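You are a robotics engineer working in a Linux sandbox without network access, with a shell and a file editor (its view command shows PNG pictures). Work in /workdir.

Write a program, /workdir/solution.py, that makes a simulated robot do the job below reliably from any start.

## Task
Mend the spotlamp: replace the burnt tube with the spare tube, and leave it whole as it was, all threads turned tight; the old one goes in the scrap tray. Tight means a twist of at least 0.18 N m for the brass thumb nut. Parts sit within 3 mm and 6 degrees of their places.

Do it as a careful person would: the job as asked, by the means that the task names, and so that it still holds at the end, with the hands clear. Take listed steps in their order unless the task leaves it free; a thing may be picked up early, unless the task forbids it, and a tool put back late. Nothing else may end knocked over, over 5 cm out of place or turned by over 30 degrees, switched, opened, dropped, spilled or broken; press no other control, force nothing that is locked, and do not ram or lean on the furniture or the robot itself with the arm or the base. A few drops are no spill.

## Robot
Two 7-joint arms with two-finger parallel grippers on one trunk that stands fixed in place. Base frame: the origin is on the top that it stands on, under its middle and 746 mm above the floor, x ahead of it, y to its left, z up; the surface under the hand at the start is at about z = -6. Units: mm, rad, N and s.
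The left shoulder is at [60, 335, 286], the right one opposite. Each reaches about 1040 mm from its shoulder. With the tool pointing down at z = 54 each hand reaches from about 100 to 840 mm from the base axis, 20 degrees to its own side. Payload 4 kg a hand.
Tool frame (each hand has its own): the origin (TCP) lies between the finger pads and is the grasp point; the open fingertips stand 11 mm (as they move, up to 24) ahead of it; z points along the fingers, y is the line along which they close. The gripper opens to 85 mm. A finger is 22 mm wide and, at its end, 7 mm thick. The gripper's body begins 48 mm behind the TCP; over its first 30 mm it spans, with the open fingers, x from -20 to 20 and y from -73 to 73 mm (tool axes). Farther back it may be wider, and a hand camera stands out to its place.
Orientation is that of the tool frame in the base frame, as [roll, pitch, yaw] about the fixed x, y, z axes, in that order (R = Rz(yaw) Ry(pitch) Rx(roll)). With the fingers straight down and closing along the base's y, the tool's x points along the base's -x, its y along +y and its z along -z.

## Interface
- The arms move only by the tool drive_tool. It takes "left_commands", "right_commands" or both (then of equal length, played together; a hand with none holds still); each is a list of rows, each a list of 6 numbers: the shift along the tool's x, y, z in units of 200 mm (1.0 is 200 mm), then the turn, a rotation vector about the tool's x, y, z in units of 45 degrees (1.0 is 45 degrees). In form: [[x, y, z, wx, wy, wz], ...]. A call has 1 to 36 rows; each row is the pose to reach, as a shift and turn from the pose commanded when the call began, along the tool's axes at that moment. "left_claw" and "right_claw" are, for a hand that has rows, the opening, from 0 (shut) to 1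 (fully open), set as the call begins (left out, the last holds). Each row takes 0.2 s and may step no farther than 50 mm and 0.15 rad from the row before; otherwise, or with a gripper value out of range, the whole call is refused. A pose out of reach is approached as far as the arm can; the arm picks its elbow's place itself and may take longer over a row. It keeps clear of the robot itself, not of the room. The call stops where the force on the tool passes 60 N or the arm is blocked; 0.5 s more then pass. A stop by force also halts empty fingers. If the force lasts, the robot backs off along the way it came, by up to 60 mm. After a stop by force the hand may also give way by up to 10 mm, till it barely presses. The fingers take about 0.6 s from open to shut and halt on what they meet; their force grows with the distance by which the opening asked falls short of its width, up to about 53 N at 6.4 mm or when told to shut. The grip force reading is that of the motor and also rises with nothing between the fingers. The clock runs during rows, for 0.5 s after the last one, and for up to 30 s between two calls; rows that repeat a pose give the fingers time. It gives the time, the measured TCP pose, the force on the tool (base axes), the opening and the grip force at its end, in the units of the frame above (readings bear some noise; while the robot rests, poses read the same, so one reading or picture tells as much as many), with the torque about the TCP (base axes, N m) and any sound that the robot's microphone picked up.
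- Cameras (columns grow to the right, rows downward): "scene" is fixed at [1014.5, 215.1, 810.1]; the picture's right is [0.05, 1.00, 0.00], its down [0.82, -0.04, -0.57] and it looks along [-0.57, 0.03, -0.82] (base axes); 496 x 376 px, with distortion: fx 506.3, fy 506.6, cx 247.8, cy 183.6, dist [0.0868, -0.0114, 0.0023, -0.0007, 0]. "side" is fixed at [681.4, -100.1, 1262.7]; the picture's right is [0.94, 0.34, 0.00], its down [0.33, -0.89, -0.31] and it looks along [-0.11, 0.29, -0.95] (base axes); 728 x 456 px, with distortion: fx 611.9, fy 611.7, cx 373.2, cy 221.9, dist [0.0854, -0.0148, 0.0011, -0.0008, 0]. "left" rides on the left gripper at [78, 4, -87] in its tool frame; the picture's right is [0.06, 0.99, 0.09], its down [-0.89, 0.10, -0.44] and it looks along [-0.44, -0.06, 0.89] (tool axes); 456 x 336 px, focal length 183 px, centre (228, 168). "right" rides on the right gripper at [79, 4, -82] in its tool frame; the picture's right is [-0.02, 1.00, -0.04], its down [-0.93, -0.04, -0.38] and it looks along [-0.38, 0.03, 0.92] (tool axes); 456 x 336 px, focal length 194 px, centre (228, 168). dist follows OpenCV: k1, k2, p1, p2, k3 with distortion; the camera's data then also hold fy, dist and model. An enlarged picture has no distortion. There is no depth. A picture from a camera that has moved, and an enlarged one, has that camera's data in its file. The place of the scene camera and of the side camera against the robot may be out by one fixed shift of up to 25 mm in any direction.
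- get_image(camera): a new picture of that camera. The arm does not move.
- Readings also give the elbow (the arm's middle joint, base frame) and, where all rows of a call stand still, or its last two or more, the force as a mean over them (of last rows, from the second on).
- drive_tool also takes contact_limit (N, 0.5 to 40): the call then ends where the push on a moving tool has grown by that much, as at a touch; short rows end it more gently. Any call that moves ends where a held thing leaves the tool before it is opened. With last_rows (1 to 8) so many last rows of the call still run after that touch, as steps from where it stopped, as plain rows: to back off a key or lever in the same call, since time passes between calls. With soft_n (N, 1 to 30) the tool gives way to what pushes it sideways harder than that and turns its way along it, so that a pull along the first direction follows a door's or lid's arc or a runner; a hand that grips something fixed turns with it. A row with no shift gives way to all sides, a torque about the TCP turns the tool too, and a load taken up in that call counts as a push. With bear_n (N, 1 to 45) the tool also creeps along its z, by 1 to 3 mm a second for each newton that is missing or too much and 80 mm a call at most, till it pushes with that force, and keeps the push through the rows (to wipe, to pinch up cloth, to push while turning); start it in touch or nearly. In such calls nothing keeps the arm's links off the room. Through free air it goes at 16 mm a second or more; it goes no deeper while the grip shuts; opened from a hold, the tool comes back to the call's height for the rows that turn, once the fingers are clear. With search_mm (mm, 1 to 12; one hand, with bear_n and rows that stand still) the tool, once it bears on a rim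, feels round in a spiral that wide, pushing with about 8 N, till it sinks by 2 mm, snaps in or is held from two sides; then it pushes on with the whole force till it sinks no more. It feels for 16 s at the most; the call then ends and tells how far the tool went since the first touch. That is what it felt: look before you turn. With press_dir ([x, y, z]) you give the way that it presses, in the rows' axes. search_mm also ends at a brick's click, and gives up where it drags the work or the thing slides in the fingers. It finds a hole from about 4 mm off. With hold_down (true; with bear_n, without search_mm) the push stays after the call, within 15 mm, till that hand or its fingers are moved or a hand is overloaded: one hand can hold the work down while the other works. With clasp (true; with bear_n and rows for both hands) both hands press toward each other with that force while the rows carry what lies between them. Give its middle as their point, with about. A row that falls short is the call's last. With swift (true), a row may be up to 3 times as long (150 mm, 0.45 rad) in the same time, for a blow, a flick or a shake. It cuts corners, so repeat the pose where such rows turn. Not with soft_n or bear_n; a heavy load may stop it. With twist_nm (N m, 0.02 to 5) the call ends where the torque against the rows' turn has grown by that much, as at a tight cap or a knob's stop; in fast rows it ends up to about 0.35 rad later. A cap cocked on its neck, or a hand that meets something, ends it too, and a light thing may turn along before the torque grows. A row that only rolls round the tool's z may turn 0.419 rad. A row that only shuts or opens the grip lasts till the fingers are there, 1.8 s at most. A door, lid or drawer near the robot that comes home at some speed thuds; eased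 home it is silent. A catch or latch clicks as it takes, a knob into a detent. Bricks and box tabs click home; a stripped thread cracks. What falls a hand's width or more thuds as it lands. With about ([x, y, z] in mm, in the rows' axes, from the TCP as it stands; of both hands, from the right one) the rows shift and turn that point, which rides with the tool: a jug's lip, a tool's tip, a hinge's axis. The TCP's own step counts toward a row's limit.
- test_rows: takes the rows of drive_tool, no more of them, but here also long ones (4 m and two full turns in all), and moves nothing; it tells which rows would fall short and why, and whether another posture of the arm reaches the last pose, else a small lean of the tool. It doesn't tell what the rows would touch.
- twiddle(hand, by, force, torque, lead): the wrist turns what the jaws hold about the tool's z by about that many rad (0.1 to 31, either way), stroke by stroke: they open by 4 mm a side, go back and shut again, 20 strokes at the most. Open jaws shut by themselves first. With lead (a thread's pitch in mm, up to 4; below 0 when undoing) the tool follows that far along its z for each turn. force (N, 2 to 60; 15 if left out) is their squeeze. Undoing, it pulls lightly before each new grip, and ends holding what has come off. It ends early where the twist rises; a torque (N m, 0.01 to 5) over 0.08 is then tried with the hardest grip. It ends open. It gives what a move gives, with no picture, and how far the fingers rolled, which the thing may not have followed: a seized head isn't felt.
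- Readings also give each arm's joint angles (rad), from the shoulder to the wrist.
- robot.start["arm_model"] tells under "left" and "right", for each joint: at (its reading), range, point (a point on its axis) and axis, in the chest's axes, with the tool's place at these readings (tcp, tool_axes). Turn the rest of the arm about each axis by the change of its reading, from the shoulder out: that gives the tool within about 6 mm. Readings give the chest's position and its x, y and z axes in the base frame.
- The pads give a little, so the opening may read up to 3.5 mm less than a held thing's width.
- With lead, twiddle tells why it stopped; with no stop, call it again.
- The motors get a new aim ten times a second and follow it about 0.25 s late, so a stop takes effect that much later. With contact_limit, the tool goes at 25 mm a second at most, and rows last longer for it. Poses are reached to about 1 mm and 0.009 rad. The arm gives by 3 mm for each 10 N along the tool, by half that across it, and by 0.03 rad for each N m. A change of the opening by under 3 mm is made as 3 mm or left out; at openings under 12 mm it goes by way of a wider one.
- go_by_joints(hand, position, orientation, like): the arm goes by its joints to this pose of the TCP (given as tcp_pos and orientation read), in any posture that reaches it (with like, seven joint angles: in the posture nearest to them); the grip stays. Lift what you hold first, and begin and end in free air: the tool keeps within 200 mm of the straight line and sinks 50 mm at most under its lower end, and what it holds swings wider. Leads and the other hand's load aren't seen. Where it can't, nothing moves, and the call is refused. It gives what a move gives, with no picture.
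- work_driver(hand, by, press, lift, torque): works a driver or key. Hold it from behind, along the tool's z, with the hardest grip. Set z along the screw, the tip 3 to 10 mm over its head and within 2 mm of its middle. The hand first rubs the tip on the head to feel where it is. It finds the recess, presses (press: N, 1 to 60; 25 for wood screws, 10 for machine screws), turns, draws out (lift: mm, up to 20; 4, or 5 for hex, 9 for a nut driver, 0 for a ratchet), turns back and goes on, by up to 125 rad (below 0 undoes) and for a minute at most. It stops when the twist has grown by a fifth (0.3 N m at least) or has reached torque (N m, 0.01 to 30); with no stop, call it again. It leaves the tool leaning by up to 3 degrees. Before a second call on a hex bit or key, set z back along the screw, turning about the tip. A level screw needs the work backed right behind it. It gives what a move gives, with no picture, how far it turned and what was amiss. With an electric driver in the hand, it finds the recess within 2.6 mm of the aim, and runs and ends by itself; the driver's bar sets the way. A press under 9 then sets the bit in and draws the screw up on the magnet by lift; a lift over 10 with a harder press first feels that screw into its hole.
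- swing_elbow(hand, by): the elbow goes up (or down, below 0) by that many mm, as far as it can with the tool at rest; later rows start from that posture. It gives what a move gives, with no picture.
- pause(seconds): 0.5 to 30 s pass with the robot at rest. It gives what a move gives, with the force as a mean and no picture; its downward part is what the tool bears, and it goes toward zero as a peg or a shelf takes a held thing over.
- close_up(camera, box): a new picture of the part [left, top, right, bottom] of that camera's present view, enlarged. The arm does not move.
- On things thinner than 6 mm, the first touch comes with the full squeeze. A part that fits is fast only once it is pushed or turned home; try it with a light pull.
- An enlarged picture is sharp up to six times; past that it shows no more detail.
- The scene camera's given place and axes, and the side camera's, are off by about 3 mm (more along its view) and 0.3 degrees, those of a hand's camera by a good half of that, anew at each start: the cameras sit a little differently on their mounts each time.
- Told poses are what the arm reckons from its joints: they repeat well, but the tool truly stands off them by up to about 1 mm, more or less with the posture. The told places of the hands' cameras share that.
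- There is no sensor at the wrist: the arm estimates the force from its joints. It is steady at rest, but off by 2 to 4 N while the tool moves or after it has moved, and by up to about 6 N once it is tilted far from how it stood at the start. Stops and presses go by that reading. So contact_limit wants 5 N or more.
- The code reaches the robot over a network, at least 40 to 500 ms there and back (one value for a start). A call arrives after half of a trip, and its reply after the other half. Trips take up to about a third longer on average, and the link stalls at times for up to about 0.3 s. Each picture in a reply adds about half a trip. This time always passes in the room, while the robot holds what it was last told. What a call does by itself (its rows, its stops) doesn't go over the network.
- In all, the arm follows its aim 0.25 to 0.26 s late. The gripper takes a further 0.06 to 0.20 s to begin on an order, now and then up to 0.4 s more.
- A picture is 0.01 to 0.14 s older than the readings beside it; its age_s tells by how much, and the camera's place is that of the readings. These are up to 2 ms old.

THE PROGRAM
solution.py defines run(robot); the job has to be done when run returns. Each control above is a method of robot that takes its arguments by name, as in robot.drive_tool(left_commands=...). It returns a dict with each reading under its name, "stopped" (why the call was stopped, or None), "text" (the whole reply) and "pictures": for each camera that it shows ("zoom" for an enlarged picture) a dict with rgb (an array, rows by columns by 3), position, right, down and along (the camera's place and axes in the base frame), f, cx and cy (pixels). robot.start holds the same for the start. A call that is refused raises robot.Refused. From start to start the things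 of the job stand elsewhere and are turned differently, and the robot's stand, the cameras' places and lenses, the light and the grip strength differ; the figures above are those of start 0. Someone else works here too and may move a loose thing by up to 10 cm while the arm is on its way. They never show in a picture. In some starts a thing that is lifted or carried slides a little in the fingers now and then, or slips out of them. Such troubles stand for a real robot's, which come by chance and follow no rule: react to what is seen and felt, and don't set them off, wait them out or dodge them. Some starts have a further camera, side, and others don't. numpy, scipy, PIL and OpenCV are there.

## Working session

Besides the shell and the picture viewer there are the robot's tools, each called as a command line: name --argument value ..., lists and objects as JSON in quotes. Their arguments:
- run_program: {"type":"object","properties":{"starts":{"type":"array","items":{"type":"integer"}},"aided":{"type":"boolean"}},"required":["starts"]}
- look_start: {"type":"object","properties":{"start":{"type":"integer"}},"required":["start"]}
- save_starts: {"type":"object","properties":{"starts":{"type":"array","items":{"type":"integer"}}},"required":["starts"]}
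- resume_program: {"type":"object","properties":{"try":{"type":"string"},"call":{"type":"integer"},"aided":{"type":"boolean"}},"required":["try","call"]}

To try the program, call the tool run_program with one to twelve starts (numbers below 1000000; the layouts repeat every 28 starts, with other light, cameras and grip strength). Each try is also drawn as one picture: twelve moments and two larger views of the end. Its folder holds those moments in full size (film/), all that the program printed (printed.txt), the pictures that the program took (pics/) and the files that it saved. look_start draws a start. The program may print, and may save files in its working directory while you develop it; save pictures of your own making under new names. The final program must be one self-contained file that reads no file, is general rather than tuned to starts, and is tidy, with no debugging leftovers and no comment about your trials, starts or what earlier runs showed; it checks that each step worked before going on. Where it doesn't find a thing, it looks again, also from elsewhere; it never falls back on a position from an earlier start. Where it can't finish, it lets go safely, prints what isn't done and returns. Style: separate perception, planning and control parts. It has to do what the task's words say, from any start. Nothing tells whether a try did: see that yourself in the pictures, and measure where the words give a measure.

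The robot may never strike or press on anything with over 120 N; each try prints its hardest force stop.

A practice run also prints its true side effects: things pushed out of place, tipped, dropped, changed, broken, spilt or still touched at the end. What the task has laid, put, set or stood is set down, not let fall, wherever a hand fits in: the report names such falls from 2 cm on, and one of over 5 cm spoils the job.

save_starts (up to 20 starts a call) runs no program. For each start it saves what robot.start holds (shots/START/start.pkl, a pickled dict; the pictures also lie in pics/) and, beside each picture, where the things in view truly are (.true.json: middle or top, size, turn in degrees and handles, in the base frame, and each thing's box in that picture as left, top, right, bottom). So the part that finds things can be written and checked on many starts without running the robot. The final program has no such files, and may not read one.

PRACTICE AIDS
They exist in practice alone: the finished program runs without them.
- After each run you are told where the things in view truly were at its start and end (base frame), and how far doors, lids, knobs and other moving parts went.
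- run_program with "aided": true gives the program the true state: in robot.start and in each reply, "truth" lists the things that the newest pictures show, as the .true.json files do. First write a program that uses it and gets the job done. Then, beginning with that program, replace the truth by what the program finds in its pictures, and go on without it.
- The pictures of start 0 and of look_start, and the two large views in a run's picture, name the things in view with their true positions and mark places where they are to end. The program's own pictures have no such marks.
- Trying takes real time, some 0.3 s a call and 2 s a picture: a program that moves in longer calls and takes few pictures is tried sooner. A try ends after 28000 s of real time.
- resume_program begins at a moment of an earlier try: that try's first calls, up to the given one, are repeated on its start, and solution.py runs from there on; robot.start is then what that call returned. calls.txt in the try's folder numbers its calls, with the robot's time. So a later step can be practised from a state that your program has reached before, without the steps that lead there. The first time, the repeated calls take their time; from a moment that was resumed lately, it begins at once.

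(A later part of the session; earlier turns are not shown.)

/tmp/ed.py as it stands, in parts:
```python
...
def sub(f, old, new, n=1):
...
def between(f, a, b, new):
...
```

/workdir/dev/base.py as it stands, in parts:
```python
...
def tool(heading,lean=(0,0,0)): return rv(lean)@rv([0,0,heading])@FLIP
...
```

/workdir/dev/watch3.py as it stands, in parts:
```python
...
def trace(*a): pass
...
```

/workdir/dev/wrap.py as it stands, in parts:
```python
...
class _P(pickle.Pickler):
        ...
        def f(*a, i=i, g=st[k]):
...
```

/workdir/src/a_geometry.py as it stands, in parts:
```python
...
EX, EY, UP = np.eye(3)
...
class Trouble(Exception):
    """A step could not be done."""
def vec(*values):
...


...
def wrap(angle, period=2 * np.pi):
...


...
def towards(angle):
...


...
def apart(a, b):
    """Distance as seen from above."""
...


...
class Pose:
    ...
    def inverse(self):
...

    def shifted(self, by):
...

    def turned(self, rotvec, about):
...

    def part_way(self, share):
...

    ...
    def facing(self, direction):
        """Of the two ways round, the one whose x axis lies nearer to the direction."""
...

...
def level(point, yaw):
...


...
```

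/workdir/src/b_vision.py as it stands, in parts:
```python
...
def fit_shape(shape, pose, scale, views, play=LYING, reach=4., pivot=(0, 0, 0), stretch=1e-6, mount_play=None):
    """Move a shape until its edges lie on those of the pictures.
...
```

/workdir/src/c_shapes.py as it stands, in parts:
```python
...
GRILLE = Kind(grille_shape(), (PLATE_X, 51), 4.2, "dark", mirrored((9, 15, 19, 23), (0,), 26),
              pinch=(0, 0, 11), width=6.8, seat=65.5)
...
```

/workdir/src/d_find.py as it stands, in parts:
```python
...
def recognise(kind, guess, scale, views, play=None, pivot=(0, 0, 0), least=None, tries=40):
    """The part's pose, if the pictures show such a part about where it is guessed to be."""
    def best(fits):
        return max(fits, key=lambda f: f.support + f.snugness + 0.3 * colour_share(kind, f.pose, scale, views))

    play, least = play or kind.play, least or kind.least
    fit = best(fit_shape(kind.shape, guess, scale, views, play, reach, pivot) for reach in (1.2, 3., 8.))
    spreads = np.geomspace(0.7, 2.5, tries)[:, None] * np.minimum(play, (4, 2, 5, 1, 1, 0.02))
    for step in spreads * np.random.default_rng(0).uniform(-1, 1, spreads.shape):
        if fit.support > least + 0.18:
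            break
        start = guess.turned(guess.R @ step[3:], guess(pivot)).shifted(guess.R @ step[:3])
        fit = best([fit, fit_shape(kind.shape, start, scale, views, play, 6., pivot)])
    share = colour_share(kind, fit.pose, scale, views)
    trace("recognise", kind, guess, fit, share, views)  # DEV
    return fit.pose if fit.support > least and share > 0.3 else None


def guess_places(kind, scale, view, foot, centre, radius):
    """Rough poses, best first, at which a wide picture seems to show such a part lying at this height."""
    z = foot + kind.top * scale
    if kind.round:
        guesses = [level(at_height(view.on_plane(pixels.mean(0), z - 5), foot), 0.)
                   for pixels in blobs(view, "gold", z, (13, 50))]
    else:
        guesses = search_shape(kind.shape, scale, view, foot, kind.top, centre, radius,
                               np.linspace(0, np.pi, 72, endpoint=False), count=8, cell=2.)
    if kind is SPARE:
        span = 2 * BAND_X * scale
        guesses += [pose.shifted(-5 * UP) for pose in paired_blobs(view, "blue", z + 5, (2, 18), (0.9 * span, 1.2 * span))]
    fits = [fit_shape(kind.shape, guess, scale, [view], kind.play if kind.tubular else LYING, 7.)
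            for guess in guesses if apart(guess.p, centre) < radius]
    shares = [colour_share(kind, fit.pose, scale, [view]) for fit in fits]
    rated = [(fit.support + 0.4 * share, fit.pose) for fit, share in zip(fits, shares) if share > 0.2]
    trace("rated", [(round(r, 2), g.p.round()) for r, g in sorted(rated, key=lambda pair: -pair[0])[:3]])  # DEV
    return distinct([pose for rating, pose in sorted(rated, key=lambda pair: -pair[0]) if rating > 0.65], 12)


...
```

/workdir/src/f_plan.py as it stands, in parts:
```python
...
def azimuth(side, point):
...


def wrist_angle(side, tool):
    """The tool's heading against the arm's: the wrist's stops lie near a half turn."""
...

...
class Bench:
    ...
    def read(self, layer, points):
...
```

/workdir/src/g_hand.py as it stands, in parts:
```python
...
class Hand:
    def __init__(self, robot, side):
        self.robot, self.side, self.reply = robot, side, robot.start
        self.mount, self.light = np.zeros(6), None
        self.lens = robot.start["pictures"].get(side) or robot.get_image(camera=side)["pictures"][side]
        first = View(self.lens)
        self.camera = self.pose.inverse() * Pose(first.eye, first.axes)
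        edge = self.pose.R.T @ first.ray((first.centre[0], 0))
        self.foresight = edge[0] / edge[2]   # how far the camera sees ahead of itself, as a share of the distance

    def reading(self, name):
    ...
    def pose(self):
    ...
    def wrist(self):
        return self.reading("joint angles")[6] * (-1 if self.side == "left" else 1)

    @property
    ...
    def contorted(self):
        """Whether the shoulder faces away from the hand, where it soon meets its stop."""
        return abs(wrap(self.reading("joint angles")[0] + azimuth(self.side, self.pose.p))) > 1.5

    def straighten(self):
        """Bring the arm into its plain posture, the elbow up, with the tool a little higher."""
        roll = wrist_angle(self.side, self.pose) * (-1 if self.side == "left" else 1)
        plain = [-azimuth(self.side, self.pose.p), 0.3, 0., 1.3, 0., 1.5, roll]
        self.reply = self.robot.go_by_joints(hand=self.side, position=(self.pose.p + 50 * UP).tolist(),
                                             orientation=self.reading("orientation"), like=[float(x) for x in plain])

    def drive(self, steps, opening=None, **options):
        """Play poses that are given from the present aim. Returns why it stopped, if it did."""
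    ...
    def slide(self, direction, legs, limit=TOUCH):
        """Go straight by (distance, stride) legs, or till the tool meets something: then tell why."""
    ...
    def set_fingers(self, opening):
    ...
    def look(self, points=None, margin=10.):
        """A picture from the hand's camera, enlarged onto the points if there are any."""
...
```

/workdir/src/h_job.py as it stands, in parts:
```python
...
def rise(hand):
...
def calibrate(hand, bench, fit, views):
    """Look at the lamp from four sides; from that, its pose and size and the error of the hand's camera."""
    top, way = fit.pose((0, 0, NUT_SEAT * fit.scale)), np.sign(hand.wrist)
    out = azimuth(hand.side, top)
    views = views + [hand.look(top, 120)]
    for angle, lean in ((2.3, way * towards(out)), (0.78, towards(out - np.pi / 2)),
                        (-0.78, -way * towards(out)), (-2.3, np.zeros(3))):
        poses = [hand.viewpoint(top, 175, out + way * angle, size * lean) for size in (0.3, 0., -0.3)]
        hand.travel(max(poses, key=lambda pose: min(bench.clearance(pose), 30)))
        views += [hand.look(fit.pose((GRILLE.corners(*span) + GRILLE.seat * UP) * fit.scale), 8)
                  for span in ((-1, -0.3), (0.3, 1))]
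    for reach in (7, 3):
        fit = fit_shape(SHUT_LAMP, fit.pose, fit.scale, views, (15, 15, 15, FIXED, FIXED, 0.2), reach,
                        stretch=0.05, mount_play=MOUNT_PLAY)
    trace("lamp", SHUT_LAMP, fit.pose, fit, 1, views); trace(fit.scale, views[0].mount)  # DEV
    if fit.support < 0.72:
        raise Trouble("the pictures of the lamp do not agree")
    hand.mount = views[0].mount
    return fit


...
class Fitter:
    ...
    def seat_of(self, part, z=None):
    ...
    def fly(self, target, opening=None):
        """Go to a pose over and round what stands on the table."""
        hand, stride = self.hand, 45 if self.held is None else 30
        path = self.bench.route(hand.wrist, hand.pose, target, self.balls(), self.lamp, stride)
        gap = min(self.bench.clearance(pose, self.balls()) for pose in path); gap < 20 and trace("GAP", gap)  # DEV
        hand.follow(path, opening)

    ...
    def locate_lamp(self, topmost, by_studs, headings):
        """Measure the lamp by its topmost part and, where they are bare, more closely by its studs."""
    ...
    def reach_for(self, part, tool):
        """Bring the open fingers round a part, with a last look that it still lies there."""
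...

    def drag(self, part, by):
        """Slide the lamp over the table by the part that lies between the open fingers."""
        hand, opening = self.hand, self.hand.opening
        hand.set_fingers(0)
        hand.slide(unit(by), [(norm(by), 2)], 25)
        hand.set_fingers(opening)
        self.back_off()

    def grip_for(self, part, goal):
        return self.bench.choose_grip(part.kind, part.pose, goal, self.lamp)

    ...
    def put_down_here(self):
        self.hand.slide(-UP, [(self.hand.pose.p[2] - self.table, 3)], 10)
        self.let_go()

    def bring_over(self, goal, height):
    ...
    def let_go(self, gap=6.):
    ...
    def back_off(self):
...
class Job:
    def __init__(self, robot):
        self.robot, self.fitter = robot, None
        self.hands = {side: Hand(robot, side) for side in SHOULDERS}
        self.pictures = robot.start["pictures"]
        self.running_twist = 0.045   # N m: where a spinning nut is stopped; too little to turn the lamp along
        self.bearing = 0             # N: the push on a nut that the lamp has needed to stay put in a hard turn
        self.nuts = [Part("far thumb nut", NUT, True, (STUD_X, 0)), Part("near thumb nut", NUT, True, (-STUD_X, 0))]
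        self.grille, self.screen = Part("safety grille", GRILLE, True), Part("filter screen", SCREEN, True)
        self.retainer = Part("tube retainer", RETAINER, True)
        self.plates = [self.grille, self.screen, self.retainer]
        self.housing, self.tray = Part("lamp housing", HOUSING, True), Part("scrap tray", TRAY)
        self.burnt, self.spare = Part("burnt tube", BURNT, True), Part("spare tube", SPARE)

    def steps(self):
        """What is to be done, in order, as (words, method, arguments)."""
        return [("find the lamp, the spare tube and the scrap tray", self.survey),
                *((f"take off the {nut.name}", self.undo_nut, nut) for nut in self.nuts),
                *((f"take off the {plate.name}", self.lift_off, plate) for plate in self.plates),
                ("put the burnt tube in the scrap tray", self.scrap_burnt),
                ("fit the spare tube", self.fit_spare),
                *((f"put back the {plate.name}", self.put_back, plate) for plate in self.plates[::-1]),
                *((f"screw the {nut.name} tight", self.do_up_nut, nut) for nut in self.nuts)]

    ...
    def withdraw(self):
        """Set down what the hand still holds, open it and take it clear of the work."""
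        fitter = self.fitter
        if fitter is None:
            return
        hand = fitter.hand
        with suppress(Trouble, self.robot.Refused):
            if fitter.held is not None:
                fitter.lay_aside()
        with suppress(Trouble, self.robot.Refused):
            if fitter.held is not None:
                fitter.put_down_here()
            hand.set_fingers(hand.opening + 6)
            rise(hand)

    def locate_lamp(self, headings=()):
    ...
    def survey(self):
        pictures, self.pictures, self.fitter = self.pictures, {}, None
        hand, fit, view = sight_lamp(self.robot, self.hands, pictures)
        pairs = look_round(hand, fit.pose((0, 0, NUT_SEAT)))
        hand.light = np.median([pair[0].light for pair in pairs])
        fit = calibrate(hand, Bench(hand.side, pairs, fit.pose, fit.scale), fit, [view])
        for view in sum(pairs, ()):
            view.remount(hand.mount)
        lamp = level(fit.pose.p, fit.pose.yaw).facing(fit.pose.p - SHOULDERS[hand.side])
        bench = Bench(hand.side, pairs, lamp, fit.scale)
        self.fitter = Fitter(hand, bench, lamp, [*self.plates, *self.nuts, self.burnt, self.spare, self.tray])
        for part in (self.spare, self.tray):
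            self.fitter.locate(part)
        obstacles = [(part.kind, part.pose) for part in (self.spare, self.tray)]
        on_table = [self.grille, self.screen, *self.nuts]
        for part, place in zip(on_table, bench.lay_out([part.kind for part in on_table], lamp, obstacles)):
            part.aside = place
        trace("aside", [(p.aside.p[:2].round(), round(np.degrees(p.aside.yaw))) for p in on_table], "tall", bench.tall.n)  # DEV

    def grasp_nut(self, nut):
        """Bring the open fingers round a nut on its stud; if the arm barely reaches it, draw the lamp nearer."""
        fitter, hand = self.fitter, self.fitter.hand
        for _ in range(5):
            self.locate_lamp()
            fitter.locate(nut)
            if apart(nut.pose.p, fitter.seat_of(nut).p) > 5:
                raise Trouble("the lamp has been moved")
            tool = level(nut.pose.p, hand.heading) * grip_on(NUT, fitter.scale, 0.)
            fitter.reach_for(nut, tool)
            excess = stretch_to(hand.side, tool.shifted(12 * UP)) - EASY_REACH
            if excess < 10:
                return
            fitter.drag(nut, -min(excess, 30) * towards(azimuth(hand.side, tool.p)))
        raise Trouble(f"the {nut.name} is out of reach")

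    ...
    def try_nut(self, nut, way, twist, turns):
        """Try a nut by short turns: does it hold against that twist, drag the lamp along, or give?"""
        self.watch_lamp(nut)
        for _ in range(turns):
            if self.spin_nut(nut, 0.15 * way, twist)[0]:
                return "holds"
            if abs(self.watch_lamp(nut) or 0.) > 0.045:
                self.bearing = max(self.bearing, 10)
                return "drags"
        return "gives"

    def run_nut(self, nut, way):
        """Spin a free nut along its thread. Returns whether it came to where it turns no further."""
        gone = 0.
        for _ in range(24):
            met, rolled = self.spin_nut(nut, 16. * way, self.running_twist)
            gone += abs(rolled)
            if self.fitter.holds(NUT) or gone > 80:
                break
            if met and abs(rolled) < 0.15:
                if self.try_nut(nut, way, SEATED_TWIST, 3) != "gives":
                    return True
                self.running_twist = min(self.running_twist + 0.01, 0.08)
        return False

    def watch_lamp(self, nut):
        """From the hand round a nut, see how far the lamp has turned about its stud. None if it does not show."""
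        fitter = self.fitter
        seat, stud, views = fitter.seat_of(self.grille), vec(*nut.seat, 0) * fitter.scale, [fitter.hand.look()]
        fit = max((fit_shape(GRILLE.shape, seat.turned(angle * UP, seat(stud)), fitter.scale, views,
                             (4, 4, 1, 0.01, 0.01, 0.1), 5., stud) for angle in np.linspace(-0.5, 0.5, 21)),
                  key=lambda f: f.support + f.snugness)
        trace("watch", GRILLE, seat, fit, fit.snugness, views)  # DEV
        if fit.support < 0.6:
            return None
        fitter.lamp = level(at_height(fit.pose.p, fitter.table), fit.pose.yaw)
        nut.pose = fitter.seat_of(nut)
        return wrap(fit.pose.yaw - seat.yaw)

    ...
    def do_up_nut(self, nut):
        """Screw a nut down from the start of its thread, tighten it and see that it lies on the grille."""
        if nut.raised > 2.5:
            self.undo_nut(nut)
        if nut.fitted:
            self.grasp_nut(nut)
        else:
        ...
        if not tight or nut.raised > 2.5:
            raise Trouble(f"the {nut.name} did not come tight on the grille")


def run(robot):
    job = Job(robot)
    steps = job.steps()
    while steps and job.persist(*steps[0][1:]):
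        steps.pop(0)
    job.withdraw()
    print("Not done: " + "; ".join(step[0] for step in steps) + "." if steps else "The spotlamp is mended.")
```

```bash
cd /workdir && python3 - <<'E'
exec(open('dev/ed.py').read())
# posture
sub('g_hand.py','''        self.mount, self.light = np.zeros(6), None
''','''        self.sense = -1 if side == "left" else 1   # the way that its first and last joints count
        self.mount, self.light = np.zeros(6), None
''')
sub('g_hand.py','''        return self.reading("joint angles")[6] * (-1 if self.side == "left" else 1)
''','''        return self.sense * self.reading("joint angles")[6]

    @property
    def shoulder(self):
        return self.sense * self.reading("joint angles")[0]
''')
sub('g_hand.py','''abs(wrap(self.reading("joint angles")[0] + azimuth(self.side, self.pose.p))) > 1.5''','''abs(wrap(self.shoulder - azimuth(self.side, self.pose.p))) > 1.4''')
sub('g_hand.py','''        roll = wrist_angle(self.side, self.pose) * (-1 if self.side == "left" else 1)
        plain = [-azimuth(self.side, self.pose.p), 0.3, 0., 1.3, 0., 1.5, roll]
''','''        first, last = self.sense * azimuth(self.side, self.pose.p), self.sense * wrist_angle(self.side, self.pose)
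        plain = vec(first, 0.3, 0, 1.3, 0, 1.5, last)
''')
sub('g_hand.py','like=[float(x) for x in plain]','like=plain.tolist()')
sub('h_job.py','''        hand, stride = self.hand, 45 if self.held is None else 30
''','''        hand, stride = self.hand, 45 if self.held is None else 30
        if hand.contorted and (self.held is None or abs(hand.shoulder) > 2.9):
            rise(hand)
''')
sub('h_job.py','''        self.back_off()
        if hand.contorted:
            rise(hand)
''','''        self.back_off()
''')
sub('h_job.py','''    views = views + [hand.look(top, 120)]
''','''    views = views + [hand.look(top, 120)]
    rise(hand)
''')
sub('h_job.py','''        self.hand.slide(-UP, [(self.hand.pose.p[2] - self.table, 3)], 10)
        self.let_go()
''','''        if not self.hand.slide(-UP, [(self.hand.pose.p[2] - self.table, 3)], 10):
            raise Trouble(f"the {self.busy.name} cannot be set down here")
        self.let_go()
''')
# colour
sub('d_find.py','''    return fit.pose if fit.support > least and share > 0.3 else None
''','''    beyond_doubt = fit.support > least + 0.18 and (share > 0.1 or not kind.tubular)   # sheen may wash a colour out
    return fit.pose if beyond_doubt or fit.support > least and share > 0.3 else None
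''')
sub('d_find.py','''for fit, share in zip(fits, shares) if share > 0.2]''','''for fit, share in zip(fits, shares)
             if share > 0.2 or fit.support > 0.85 and not kind.tubular]''')
# watch
between('h_job.py','''        fitter = self.fitter
        seat, stud, views = fitter.seat_of(self.grille)''','''        trace("watch"''','''        fitter, hand = self.fitter, self.fitter.hand
        seat, stud, views = fitter.seat_of(self.grille), vec(*nut.seat, 0) * fitter.scale, [hand.look()]

        def best(starts, reach):
            fits = (fit_shape(GRILLE.shape, start, fitter.scale, views, (4, 4, 1, 0.01, 0.01, 0.1), reach, stud)
                    for start in starts)
            return max(fits, key=lambda f: f.support + f.snugness - apart(f.pose(stud), hand.pose.p) / 120)

        fit = best([seat.turned(angle * UP, seat(stud)) for angle in np.linspace(-0.5, 0.5, 21)], 5.)
        fit = best([fit.pose.shifted(offset) for offset in product((0, -5, 5), (0, -5, 5), (0,))], 2.5)
''')
sub('h_job.py','''        if fit.support < 0.6:
            return None''','''        if fit.support < 0.56:
            return None''')
sub('h_job.py','''            if abs(self.watch_lamp(nut) or 0.) > 0.045:
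                self.bearing = max(self.bearing, 10)
                return "drags"
        return "gives"
''','''            if self.lamp_follows(nut):
                self.bearing = max(self.bearing, 10)
                return "drags"
        return "gives"

    def lamp_follows(self, nut):
        return abs(self.watch_lamp(nut) or 0.) > 0.045
''')
sub('h_job.py','''                break
            if met and abs(rolled) < 0.15:
''','''                break
            if met and way < 0 and self.lamp_follows(nut):
                return True
            if met and abs(rolled) < 0.15:
''')
# drag + restore
between('h_job.py','    def drag(self, part, by):','    def grip_for','''    def drag(self, target):
        """Slide the lamp over the table by the part that lies between the open fingers."""
        hand, opening = self.hand, self.hand.opening
        step = hand.pose.inverse() * target
        hand.set_fingers(0)
        hand.drive([step.part_way(share) for share in np.linspace(0, 1, 24)], contact_limit=25)
        hand.set_fingers(opening)
        self.back_off()

''')
sub('h_job.py','''fitter.drag(nut, -min(excess, 30) * towards(azimuth(hand.side, tool.p)))''','''fitter.drag(hand.pose.shifted(-min(excess, 30) * towards(azimuth(hand.side, tool.p))))''')
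sub('h_job.py','''self.do_up_nut, nut) for nut in self.nuts)]''','''self.do_up_nut, nut) for nut in self.nuts),
                ("leave the lamp where it stood", self.slide_lamp_back)]''')
sub('h_job.py','''        self.robot, self.fitter = robot, None
''','''        self.robot, self.fitter, self.home = robot, None, None
''')
sub('h_job.py','''        lamp = level(fit.pose.p, fit.pose.yaw).facing(''','''        lamp = self.home = level(fit.pose.p, fit.pose.yaw).facing(''')
sub('h_job.py','''did not come tight on the grille")
''','''did not come tight on the grille")

    def slide_lamp_back(self):
        """Where the work has shifted the lamp on the table, slide it back by the grille's handle."""
        fitter, grille = self.fitter, self.grille
        for distance, angle in ((3.5, 0.06), (6, 0.1), (20, 0.25)):
            self.locate_lamp()
            way_back = self.home * fitter.lamp.inverse()
            if apart(fitter.lamp.p, self.home.p) < distance and abs(way_back.yaw) < angle:
                return
            fitter.reach_for(grille, grille.pose * fitter.grip_for(grille, way_back * grille.pose))
            fitter.drag(way_back * fitter.hand.pose)
        raise Trouble("the lamp does not slide back to its place")
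''')
E
python3 dev/build.py dev; sed -n 60,100p src/a_geometry.py
```

```text
def at_height(point, z):
    return vec(point[0], point[1], z)


def apart(a, b):
    """Distance as seen from above."""
    return norm(a[:2] - b[:2])


@dataclass
class Pose:
    p: np.ndarray
    R: np.ndarray

    def __call__(self, points):
        return np.asarray(points, float) @ self.R.T + self.p

    def __mul__(self, other):
        return Pose(self(other.p), self.R @ other.R)

    def inverse(self):
        return Pose(-self.R.T @ self.p, self.R.T)

    def shifted(self, by):
        return Pose(self.p + by, self.R)

    def turned(self, rotvec, about):
        R = turn(rotvec)
        return Pose(about + R @ (self.p - about), R @ self.R)

    def part_way(self, share):
        return Pose(share * self.p, turn(share * turn_of(self.R)))

    def half_turned(self):
        """The same place, turned end for end."""
        return Pose(self.p, self.R @ np.diag([-1., -1., 1.]))

    def facing(self, direction):
        """Of the two ways round, the one whose x axis lies nearer to the direction."""
        return self if self.R[:, 0] @ direction >= 0 else self.half_turned()
```

```bash
cd /workdir && cat runs/03[36]_*/log.txt | grep "recognise GRILLE" | grep "col 0.00" | sed -E 's/.*tilt (\S+) d \[ *(\S+) +(\S+) +([^] ]+) *\] sup (\S+).*/\1 \4 \5/' | sort -n | tail -4
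```

```text
1.6 -0.74 0.91
1.7 -0.27 0.97
1.8 0.57 0.95
2.2 -0.84 0.92
```

run_program --starts '[74,77,70,22,3,69,82,83,75,76,80,57]' --aided true

```text
start 74: the program ran to its end; ended at 1805 s after 436 calls; force stops 0; side effects: none; picture: runs/037_start74/film.png
truly, at the start (base frame, mm): lamp housing middle [416.0, 345.0, 32.0], turned 2.0 degrees; tube middle [417.0, 313.0, 31.0], turned 2.0 degrees; spare tube middle [650.0, 564.0, -1.0], turned 123.0 degrees; tube middle [415.0, 376.0, 31.0], turned 2.0 degrees; tube retainer middle [416.0, 345.0, 45.0], turned 2.0 degrees; filter screen middle [416.0, 345.0, 62.0], turned 2.0 degrees; safety grille middle [416.0, 345.0, 70.0], turned 2.0 degrees; brass thumb nut middle [330.0, 341.0, 69.0], turned 2.0 degrees; brass thumb nut middle [502.0, 348.0, 69.0], turned 2.0 degrees; burnt tube middle [416.0, 345.0, 31.0], turned 2.0 degrees; scrap top [537.0, 480.0, -4.0], turned 57.0 degrees; spotlamp leaflet middle [276.0, 562.0, 117.0], turned 55.0 degrees; scrap tray middle [537.0, 480.0, 6.0], turned 57.0 degrees
truly, at the end (base frame, mm): lamp housing middle [410.0, 345.0, 32.0], turned 2.0 degrees; tube middle [412.0, 313.0, 31.0], turned 2.0 degrees; spare tube middle [411.0, 344.0, 31.0], turned -178.0 degrees; tube middle [410.0, 376.0, 31.0], turned 2.0 degrees; tube retainer middle [410.0, 345.0, 45.0], turned 2.0 degrees; filter screen middle [410.0, 345.0, 62.0], turned 3.0 degrees; safety grille middle [411.0, 345.0, 70.0], turned 2.0 degrees; brass thumb nut middle [324.0, 341.0, 69.0], turned -179.0 degrees; brass thumb nut middle [496.0, 348.0, 69.0], turned -138.0 degrees; burnt tube middle [537.0, 479.0, 3.0], turned -33.0 degrees; scrap top [537.0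, 480.0, -4.0], turned 57.0 degrees; spotlamp leaflet middle [276.0, 562.0, 117.0], turned 55.0 degrees; scrap tray middle [537.0, 480.0, 6.0], turned 57.0 degrees
The spotlamp is mended.

start 77: the program ran to its end; ended at 1636 s after 476 calls; force stops 0; side effects: none; picture: runs/037_start77/film.png
truly, at the start (base frame, mm): lamp housing middle [399.0, 368.0, 40.0], turned 61.0 degrees; tube middle [428.0, 351.0, 39.0], turned 61.0 degrees; spare tube middle [643.0, 470.0, 19.0], turned -118.0 degrees; tube middle [371.0, 384.0, 39.0], turned 61.0 degrees; tube retainer middle [399.0, 368.0, 54.0], turned 61.0 degrees; filter screen middle [399.0, 368.0, 72.0], turned 61.0 degrees; safety grille middle [399.0, 368.0, 80.0], turned 61.0 degrees; brass thumb nut middle [355.0, 289.0, 78.0], turned 61.0 degrees; brass thumb nut middle [443.0, 446.0, 78.0], turned 61.0 degrees; burnt tube middle [399.0, 368.0, 39.0], turned 61.0 degrees; scrap top [527.0, 601.0, 2.0], turned -98.0 degrees; spotlamp leaflet middle [241.0, 595.0, 121.0], turned 48.0 degrees; scrap tray middle [527.0, 601.0, 13.0], turned -98.0 degrees; tube rest middle [643.0, 470.0, 8.0], turned 62.0 degrees
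truly, at the end (base frame, mm): lamp housing middle [400.0, 367.0, 40.0], turned 60.0 degrees; tube middle [430.0, 351.0, 39.0], turned 60.0 degrees; spare tube middle [401.0, 367.0, 39.0], turned -120.0 degrees; tube middle [372.0, 383.0, 39.0], turned 60.0 degrees; tube retainer middle [400.0, 367.0, 54.0], turned 60.0 degrees; filter screen middle [401.0, 367.0, 72.0], turned 60.0 degrees; safety grille middle [400.0, 366.0, 80.0], turned 60.0 degrees; brass thumb nut middle [356.0, 288.0, 78.0], turned -18.0 degrees; brass thumb nut middle [444.0, 445.0, 78.0], turned -37.0 degrees; burnt tube middle [527.0, 602.0, 10.0], turned -8.0 degrees; scrap top [527.0, 601.0, 2.0], turned -98.0 degrees; spotlamp leaflet middle [241.0, 595.0, 121.0], turned 48.0 degrees; scrap tray middle [527.0, 601.0, 13.0], turned -98.0 degrees; tube rest middle [643.0, 470.0, 8.0], turned 62.0 degrees
Setback: the filter screen is no longer where it was.
The spotlamp is mended.

start 70: the program ran to its end; ended at 2168 s after 633 calls; force stops 0; side effects: none; picture: runs/037_start70/film.png
truly, at the start (base frame, mm): lamp housing middle [553.0, 226.0, 43.0], turned 78.0 degrees; tube middle [587.0, 219.0, 42.0], turned 78.0 degrees; spare tube middle [780.0, 368.0, 21.0], turned 49.0 degrees; tube middle [520.0, 233.0, 42.0], turned 78.0 degrees; tube retainer middle [553.0, 226.0, 57.0], turned 78.0 degrees; filter screen middle [553.0, 226.0, 75.0], turned 78.0 degrees; safety grille middle [553.0, 226.0, 84.0], turned 78.0 degrees; brass thumb nut middle [534.0, 135.0, 83.0], turned 92.0 degrees; brass thumb nut middle [572.0, 316.0, 84.0], turned -85.0 degrees; burnt tube middle [553.0, 226.0, 42.0], turned 78.0 degrees; scrap top [667.0, 471.0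, 4.0], turned -134.0 degrees; spotlamp leaflet middle [369.0, 485.0, 123.0], turned 55.0 degrees; ointment mill leaflet middle [113.0, 608.0, 123.0], turned -133.0 degrees; scrap tray middle [667.0, 471.0, 15.0], turned -134.0 degrees
truly, at the end (base frame, mm): lamp housing middle [554.0, 226.0, 43.0], turned 79.0 degrees; tube middle [587.0, 219.0, 42.0], turned 79.0 degrees; spare tube middle [553.0, 225.0, 42.0], turned -101.0 degrees; tube middle [521.0, 233.0, 42.0], turned 79.0 degrees; tube retainer middle [554.0, 226.0, 57.0], turned 79.0 degrees; filter screen middle [554.0, 226.0, 75.0], turned 79.0 degrees; safety grille middle [554.0, 227.0, 84.0], turned 79.0 degrees; brass thumb nut middle [536.0, 136.0, 82.0], turned 103.0 degrees; brass thumb nut middle [571.0, 317.0, 82.0], turned -125.0 degrees; burnt tube middle [668.0, 470.0, 11.0], turned 136.0 degrees; scrap top [667.0, 471.0, 4.0], turned -134.0 degrees; spotlamp leaflet middle [369.0, 485.0, 123.0], turned 55.0 degrees; scrap tray middle [667.0, 471.0, 15.0], turned -134.0 degrees; tube rest middle [780.0, 367.0, 10.0], turned 49.0 degrees
The spotlamp is mended.

start 22: the program ran to its end; ended at 1347 s after 475 calls; force stops 0; side effects: none; picture: runs/037_start22/film.png
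truly, at the start (base frame, mm): lamp housing middle [661.0, 153.0, 34.0], turned 31.0 degrees; tube middle [677.0, 125.0, 33.0], turned 31.0 degrees; spare tube middle [812.0, 272.0, 1.0], turned -141.0 degrees; tube middle [645.0, 179.0, 33.0], turned 31.0 degrees; tube retainer middle [661.0, 153.0, 47.0], turned 31.0 degrees; filter screen middle [661.0, 153.0, 64.0], turned 31.0 degrees; safety grille middle [661.0, 153.0, 72.0], turned 31.0 degrees; brass thumb nut middle [587.0, 108.0, 72.0], turned 155.0 degrees; brass thumb nut middle [735.0, 197.0, 70.0], turned 31.0 degrees; burnt tube middle [661.0, 152.0, 33.0], turned 31.0 degrees; scrap top [748.0, 419.0, -3.0], turned -174.0 degrees; spotlamp leaflet middle [435.0, 431.0, 129.0], turned 42.0 degrees; ointment mill leaflet middle [245.0, 575.0, 129.0], turned -138.0 degrees
truly, at the end (base frame, mm): lamp housing middle [661.0, 153.0, 34.0], turned 31.0 degrees; tube middle [677.0, 126.0, 33.0], turned 31.0 degrees; spare tube middle [662.0, 153.0, 33.0], turned -149.0 degrees; tube middle [644.0, 180.0, 33.0], turned 31.0 degrees; tube retainer middle [661.0, 152.0, 47.0], turned 30.0 degrees; filter screen middle [661.0, 153.0, 64.0], turned 31.0 degrees; safety grille middle [661.0, 152.0, 72.0], turned 31.0 degrees; brass thumb nut middle [587.0, 109.0, 70.0], turned -178.0 degrees; brass thumb nut middle [735.0, 197.0, 70.0], turned -98.0 degrees; burnt tube middle [747.0, 418.0, 4.0], turned -84.0 degrees; scrap top [749.0, 419.0, -3.0], turned -174.0 degrees
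The spotlamp is mended.

start 3: the program ran to its end; ended at 1796 s after 490 calls; force stops 0; side effects: none; picture: runs/037_start3/film.png
truly, at the start (base frame, mm): lamp housing middle [542.0, 249.0, 39.0], turned 39.0 degrees; tube middle [561.0, 224.0, 38.0], turned 39.0 degrees; spare tube middle [807.0, 370.0, 19.0], turned 72.0 degrees; tube middle [522.0, 274.0, 38.0], turned 39.0 degrees; tube retainer middle [542.0, 249.0, 53.0], turned 39.0 degrees; filter screen middle [542.0, 249.0, 70.0], turned 39.0 degrees; safety grille middle [542.0, 249.0, 78.0], turned 39.0 degrees; brass thumb nut middle [474.0, 195.0, 76.0], turned 39.0 degrees; brass thumb nut middle [609.0, 303.0, 76.0], turned -154.0 degrees; burnt tube middle [542.0, 249.0, 38.0], turned 39.0 degrees; scrap top [678.0, 439.0, 3.0], turned 53.0 degrees; spotlamp leaflet middle [414.0, 532.0, 137.0], turned 42.0 degrees; scrap tray middle [678.0, 439.0, 13.0], turned 53.0 degrees; tube rest middle [808.0, 369.0, 9.0], turned 72.0 degrees
truly, at the end (base frame, mm): lamp housing middle [542.0, 249.0, 39.0], turned 39.0 degrees; tube middle [563.0, 224.0, 38.0], turned 39.0 degrees; spare tube middle [544.0, 249.0, 38.0], turned -141.0 degrees; tube middle [524.0, 274.0, 38.0], turned 39.0 degrees; tube retainer middle [543.0, 249.0, 53.0], turned 39.0 degrees; filter screen middle [542.0, 248.0, 70.0], turned 39.0 degrees; safety grille middle [542.0, 249.0, 78.0], turned 39.0 degrees; brass thumb nut middle [475.0, 194.0, 76.0], turned -125.0 degrees; brass thumb nut middle [610.0, 303.0, 76.0], turned 180.0 degrees; burnt tube middle [679.0, 439.0, 10.0], turned -37.0 degrees; scrap top [679.0, 438.0, 3.0], turned 53.0 degrees; spotlamp leaflet middle [414.0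, 532.0, 137.0], turned 42.0 degrees; scrap tray middle [679.0, 438.0, 13.0], turned 53.0 degrees
Setback: the near thumb nut is no longer where it was.
The spotlamp is mended.

start 69: the program ran to its end; ended at 1686 s after 487 calls; force stops 0; side effects: none; picture: runs/037_start69/film.png
truly, at the start (base frame, mm): lamp housing middle [550.0, 412.0, 41.0], turned 49.0 degrees; tube middle [575.0, 391.0, 39.0], turned 49.0 degrees; spare tube middle [788.0, 355.0, 5.0], turned -140.0 degrees; tube middle [524.0, 435.0, 39.0], turned 49.0 degrees; tube retainer middle [550.0, 412.0, 55.0], turned 49.0 degrees; filter screen middle [550.0, 412.0, 73.0], turned 49.0 degrees; safety grille middle [550.0, 412.0, 82.0], turned 49.0 degrees; brass thumb nut middle [489.0, 342.0, 82.0], turned 22.0 degrees; brass thumb nut middle [610.0, 483.0, 82.0], turned -33.0 degrees; burnt tube middle [549.0, 413.0, 39.0], turned 49.0 degrees; scrap top [673.0, 555.0, 1.0], turned 45.0 degrees; spotlamp leaflet middle [363.0, 546.0, 141.0], turned 46.0 degrees; scrap tray middle [673.0, 555.0, 12.0], turned 45.0 degrees; ointment mill leaflet middle [145.0, 658.0, 141.0], turned -132.0 degrees; tube rest middle [773.0, 429.0, 8.0], turned 34.0 degrees
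truly, at the end (base frame, mm): lamp housing middle [550.0, 411.0, 41.0], turned 49.0 degrees; tube middle [576.0, 389.0, 39.0], turned 49.0 degrees; spare tube middle [550.0, 412.0, 39.0], turned -131.0 degrees; tube middle [525.0, 433.0, 39.0], turned 49.0 degrees; tube retainer middle [550.0, 411.0, 55.0], turned 49.0 degrees; filter screen middle [550.0, 411.0, 73.0], turned 49.0 degrees; safety grille middle [549.0, 411.0, 82.0], turned 49.0 degrees; brass thumb nut middle [489.0, 341.0, 80.0], turned 177.0 degrees; brass thumb nut middle [610.0, 482.0, 80.0], turned 169.0 degrees; burnt tube middle [673.0, 555.0, 9.0], turned -45.0 degrees; scrap top [672.0, 555.0, 1.0], turned 46.0 degrees; spotlamp leaflet middle [363.0, 546.0, 141.0], turned 46.0 degrees; scrap tray middle [672.0, 555.0, 12.0], turned 46.0 degrees; tube rest middle [773.0, 429.0, 8.0], turned 34.0 degrees
The spotlamp is mended.

start 82: the program ran to its end; ended at 1492 s after 415 calls; force stops 0; side effects: none; picture: runs/037_start82/film.png
truly, at the start (base frame, mm): lamp housing middle [603.0, 260.0, 39.0], turned 59.0 degrees; tube middle [632.0, 243.0, 38.0], turned 59.0 degrees; spare tube middle [907.0, 248.0, 4.0], turned 37.0 degrees; tube middle [574.0, 277.0, 38.0], turned 59.0 degrees; tube retainer middle [603.0, 260.0, 53.0], turned 59.0 degrees; filter screen middle [603.0, 260.0, 71.0], turned 59.0 degrees; safety grille middle [603.0, 260.0, 80.0], turned 59.0 degrees; brass thumb nut middle [556.0, 181.0, 78.0], turned -85.0 degrees; brass thumb nut middle [649.0, 339.0, 80.0], turned 59.0 degrees; burnt tube middle [603.0, 260.0, 38.0], turned 59.0 degrees; scrap top [792.0, 399.0, 0.0], turned 137.0 degrees; spotlamp leaflet middle [441.0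, 452.0, 127.0], turned 41.0 degrees; ointment mill leaflet middle [261.0, 605.0, 127.0], turned -140.0 degrees
truly, at the end (base frame, mm): lamp housing middle [601.0, 261.0, 39.0], turned 58.0 degrees; tube middle [630.0, 243.0, 38.0], turned 58.0 degrees; spare tube middle [601.0, 262.0, 38.0], turned 58.0 degrees; tube middle [573.0, 279.0, 38.0], turned 58.0 degrees; tube retainer middle [602.0, 261.0, 53.0], turned 58.0 degrees; filter screen middle [602.0, 262.0, 71.0], turned 58.0 degrees; safety grille middle [602.0, 262.0, 80.0], turned 58.0 degrees; brass thumb nut middle [553.0, 184.0, 78.0], turned -159.0 degrees; brass thumb nut middle [650.0, 339.0, 78.0], turned -2.0 degrees; burnt tube middle [792.0, 399.0, 8.0], turned 46.0 degrees; scrap top [792.0, 399.0, 0.0], turned 137.0 degrees; spotlamp leaflet middle [441.0, 452.0, 127.0], turned 41.0 degrees; scrap tray middle [792.0, 399.0, 11.0], turned 137.0 degrees
The spotlamp is mended.

start 83: the program ran to its end; ended at 1503 s after 482 calls; force stops 0; side effects: none; picture: runs/037_start83/film.png
truly, at the start (base frame, mm): lamp housing middle [504.0, 178.0, 35.0], turned 2.0 degrees; tube middle [505.0, 146.0, 34.0], turned 2.0 degrees; spare tube middle [833.0, 177.0, 1.0], turned -74.0 degrees; tube middle [503.0, 210.0, 34.0], turned 2.0 degrees; tube retainer middle [504.0, 178.0, 48.0], turned 2.0 degrees; filter screen middle [504.0, 178.0, 65.0], turned 2.0 degrees; safety grille middle [504.0, 178.0, 74.0], turned 2.0 degrees; brass thumb nut middle [416.0, 175.0, 72.0], turned 155.0 degrees; brass thumb nut middle [592.0, 181.0, 73.0], turned 13.0 degrees; burnt tube middle [504.0, 178.0, 34.0], turned 2.0 degrees; scrap top [758.0, 305.0, -3.0], turned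 -61.0 degrees; spotlamp leaflet middle [508.0, 431.0, 122.0], turned 32.0 degrees; ointment mill leaflet middle [264.0, 551.0, 122.0], turned -144.0 degrees; scrap tray middle [758.0, 305.0, 8.0], turned -61.0 degrees
truly, at the end (base frame, mm): lamp housing middle [504.0, 178.0, 35.0], turned 0.0 degrees; tube middle [503.0, 146.0, 34.0], turned 0.0 degrees; spare tube middle [504.0, 178.0, 34.0], turned 0.0 degrees; tube middle [503.0, 211.0, 34.0], turned 0.0 degrees; tube retainer middle [504.0, 178.0, 48.0], turned 0.0 degrees; filter screen middle [504.0, 178.0, 65.0], turned 0.0 degrees; safety grille middle [504.0, 178.0, 74.0], turned 0.0 degrees; brass thumb nut middle [416.0, 178.0, 72.0], turned -81.0 degrees; brass thumb nut middle [591.0, 179.0, 72.0], turned -68.0 degrees; burnt tube middle [759.0, 304.0, 5.0], turned 29.0 degrees; scrap top [759.0, 305.0, -3.0], turned -61.0 degrees; spotlamp leaflet middle [506.0, 436.0, 122.0], turned 30.0 degrees
Setback: the spare tube is no longer where it was.
The spotlamp is mended.

start 75: the program ran to its end; ended at 1653 s after 514 calls; force stops 0; side effects: none; picture: runs/037_start75/film.png
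truly, at the start (base frame, mm): lamp housing middle [655.0, 34.0, 40.0], turned 31.0 degrees; tube middle [672.0, 5.0, 39.0], turned 31.0 degrees; spare tube middle [816.0, 243.0, 5.0], turned -129.0 degrees; tube middle [638.0, 63.0, 39.0], turned 31.0 degrees; tube retainer middle [655.0, 34.0, 54.0], turned 31.0 degrees; filter screen middle [655.0, 34.0, 72.0], turned 31.0 degrees; safety grille middle [655.0, 34.0, 81.0], turned 31.0 degrees; brass thumb nut middle [576.0, -13.0, 80.0], turned 166.0 degrees; brass thumb nut middle [734.0, 81.0, 80.0], turned -159.0 degrees; burnt tube middle [655.0, 34.0, 39.0], turned 31.0 degrees; scrap top [681.0, 319.0, 1.0], turned -86.0 degrees; spotlamp leaflet middle [487.0, 422.0, 122.0], turned 44.0 degrees; ointment mill leaflet middle [269.0, 530.0, 122.0], turned -142.0 degrees; scrap tray middle [681.0, 319.0, 12.0], turned -86.0 degrees
truly, at the end (base frame, mm): lamp housing middle [658.0, 41.0, 40.0], turned 32.0 degrees; tube middle [676.0, 14.0, 39.0], turned 32.0 degrees; spare tube middle [658.0, 42.0, 39.0], turned -148.0 degrees; tube middle [640.0, 70.0, 39.0], turned 32.0 degrees; tube retainer middle [658.0, 41.0, 54.0], turned 32.0 degrees; filter screen middle [657.0, 40.0, 72.0], turned 32.0 degrees; safety grille middle [657.0, 41.0, 80.0], turned 32.0 degrees; brass thumb nut middle [580.0, -7.0, 79.0], turned -169.0 degrees; brass thumb nut middle [735.0, 90.0, 79.0], turned 79.0 degrees; burnt tube middle [682.0, 319.0, 9.0], turned 4.0 degrees; scrap top [681.0, 319.0, 1.0], turned -86.0 degrees
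The spotlamp is mended.

start 76: the program ran to its end; ended at 2155 s after 473 calls; force stops 0; side effects: none; picture: runs/037_start76/film.png
truly, at the start (base frame, mm): lamp housing middle [515.0, -217.0, 33.0], turned -16.0 degrees; tube middle [506.0, -249.0, 32.0], turned -16.0 degrees; spare tube middle [741.0, -391.0, 3.0], turned -160.0 degrees; tube middle [524.0, -185.0, 32.0], turned -16.0 degrees; tube retainer middle [515.0, -217.0, 47.0], turned -16.0 degrees; filter screen middle [515.0, -217.0, 65.0], turned -16.0 degrees; safety grille middle [515.0, -217.0, 74.0], turned -16.0 degrees; brass thumb nut middle [428.0, -192.0, 72.0], turned -16.0 degrees; brass thumb nut middle [603.0, -242.0, 72.0], turned -16.0 degrees; burnt tube middle [515.0, -217.0, 32.0], turned -16.0 degrees; scrap top [770.0, -218.0, -5.0], turned 124.0 degrees; spotlamp leaflet middle [530.0, 0.0, 132.0], turned 3.0 degrees; ointment mill leaflet middle [481.0, 272.0, 132.0], turned -175.0 degrees
truly, at the end (base frame, mm): lamp housing middle [513.0, -217.0, 33.0], turned -17.0 degrees; tube middle [504.0, -249.0, 32.0], turned -16.0 degrees; spare tube middle [514.0, -217.0, 32.0], turned 163.0 degrees; tube middle [523.0, -185.0, 32.0], turned -17.0 degrees; tube retainer middle [512.0, -217.0, 47.0], turned -17.0 degrees; filter screen middle [514.0, -218.0, 65.0], turned -17.0 degrees; safety grille middle [513.0, -218.0, 74.0], turned -17.0 degrees; brass thumb nut middle [426.0, -191.0, 72.0], turned 36.0 degrees; brass thumb nut middle [600.0, -243.0, 72.0], turned -103.0 degrees; burnt tube middle [773.0, -220.0, 3.0], turned 34.0 degrees; scrap top [767.0, -212.0, -5.0], turned 124.0 degrees; spotlamp leaflet middle [530.0, 0.0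, 132.0], turned 3.0 degrees; gear guard middle [213.0, 467.0, 50.0], turned -175.0 degrees; gear guard middle [154.0, 435.0, 50.0], turned 18.0 degrees; outlet chute middle [293.0, 639.0, 26.0], turned -85.0 degrees; hopper middle [177.0, 631.0, 11.0], turned -175.0 degrees
Setback: the near thumb nut did not come tight on the grille.
The spotlamp is mended.

start 80: the program ran to its end; ended at 1349 s after 411 calls; force stops 0; side effects: none; picture: runs/037_start80/film.png
truly, at the start (base frame, mm): lamp housing middle [516.0, 190.0, 32.0], turned 57.0 degrees; tube middle [543.0, 172.0, 31.0], turned 57.0 degrees; spare tube middle [810.0, 218.0, -1.0], turned 47.0 degrees; tube middle [489.0, 208.0, 31.0], turned 57.0 degrees; tube retainer middle [516.0, 190.0, 46.0], turned 57.0 degrees; filter screen middle [516.0, 190.0, 63.0], turned 57.0 degrees; safety grille middle [516.0, 190.0, 71.0], turned 57.0 degrees; brass thumb nut middle [468.0, 117.0, 70.0], turned 103.0 degrees; brass thumb nut middle [564.0, 263.0, 71.0], turned 149.0 degrees; burnt tube middle [516.0, 190.0, 31.0], turned 57.0 degrees; scrap top [663.0, 360.0, -5.0], turned -11.0 degrees; spotlamp leaflet middle [494.0, 536.0, 130.0], turned 42.0 degrees; scrap tray middle [663.0, 360.0, 5.0], turned -11.0 degrees; ointment mill leaflet middle [249.0, 642.0, 130.0], turned -140.0 degrees
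truly, at the end (base frame, mm): lamp housing middle [516.0, 190.0, 32.0], turned 56.0 degrees; tube middle [543.0, 172.0, 31.0], turned 56.0 degrees; spare tube middle [517.0, 190.0, 31.0], turned 56.0 degrees; tube middle [489.0, 208.0, 31.0], turned 56.0 degrees; tube retainer middle [516.0, 189.0, 46.0], turned 56.0 degrees; filter screen middle [516.0, 190.0, 63.0], turned 56.0 degrees; safety grille middle [517.0, 190.0, 71.0], turned 56.0 degrees; brass thumb nut middle [468.0, 117.0, 69.0], turned -68.0 degrees; brass thumb nut middle [565.0, 263.0, 69.0], turned -6.0 degrees; burnt tube middle [664.0, 360.0, 2.0], turned -100.0 degrees; scrap top [663.0, 360.0, -5.0], turned -11.0 degrees
The spotlamp is mended.

start 57: the program ran to its end; ended at 1331 s after 446 calls; force stops 0; side effects: none; picture: runs/037_start57/film.png
truly, at the start (base frame, mm): lamp housing middle [473.0, 382.0, 35.0], turned 44.0 degrees; tube middle [495.0, 359.0, 34.0], turned 44.0 degrees; spare tube middle [729.0, 274.0, 2.0], turned 29.0 degrees; tube middle [451.0, 405.0, 34.0], turned 44.0 degrees; tube retainer middle [473.0, 382.0, 48.0], turned 44.0 degrees; filter screen middle [473.0, 382.0, 65.0], turned 44.0 degrees; safety grille middle [473.0, 382.0, 73.0], turned 44.0 degrees; brass thumb nut middle [411.0, 321.0, 71.0], turned 44.0 degrees; brass thumb nut middle [535.0, 442.0, 71.0], turned 44.0 degrees; burnt tube middle [473.0, 382.0, 34.0], turned 44.0 degrees; scrap top [654.0, 559.0, -2.0], turned -87.0 degrees; spotlamp leaflet middle [362.0, 527.0, 122.0], turned 50.0 degrees; ointment mill leaflet middle [142.0, 632.0, 122.0], turned -129.0 degrees; scrap tray middle [654.0, 559.0, 8.0], turned -87.0 degrees
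truly, at the end (base frame, mm): lamp housing middle [473.0, 379.0, 35.0], turned 43.0 degrees; tube middle [496.0, 357.0, 34.0], turned 43.0 degrees; spare tube middle [474.0, 380.0, 34.0], turned 43.0 degrees; tube middle [452.0, 403.0, 34.0], turned 43.0 degrees; tube retainer middle [472.0, 379.0, 48.0], turned 44.0 degrees; filter screen middle [472.0, 379.0, 65.0], turned 44.0 degrees; safety grille middle [472.0, 378.0, 73.0], turned 44.0 degrees; brass thumb nut middle [410.0, 320.0, 71.0], turned -106.0 degrees; brass thumb nut middle [536.0, 439.0, 71.0], turned -126.0 degrees; burnt tube middle [656.0, 560.0, 5.0], turned 3.0 degrees; scrap top [655.0, 559.0, -2.0], turned -87.0 degrees; spotlamp leaflet middle [358.0, 533.0, 122.0], turned 49.0 degrees; scrap tray middle [655.0, 559.0, 8.0], turned -87.0 degrees; tube rest middle [746.0, 388.0, 4.0], turned 65.0 degrees
The spotlamp is mended.
```

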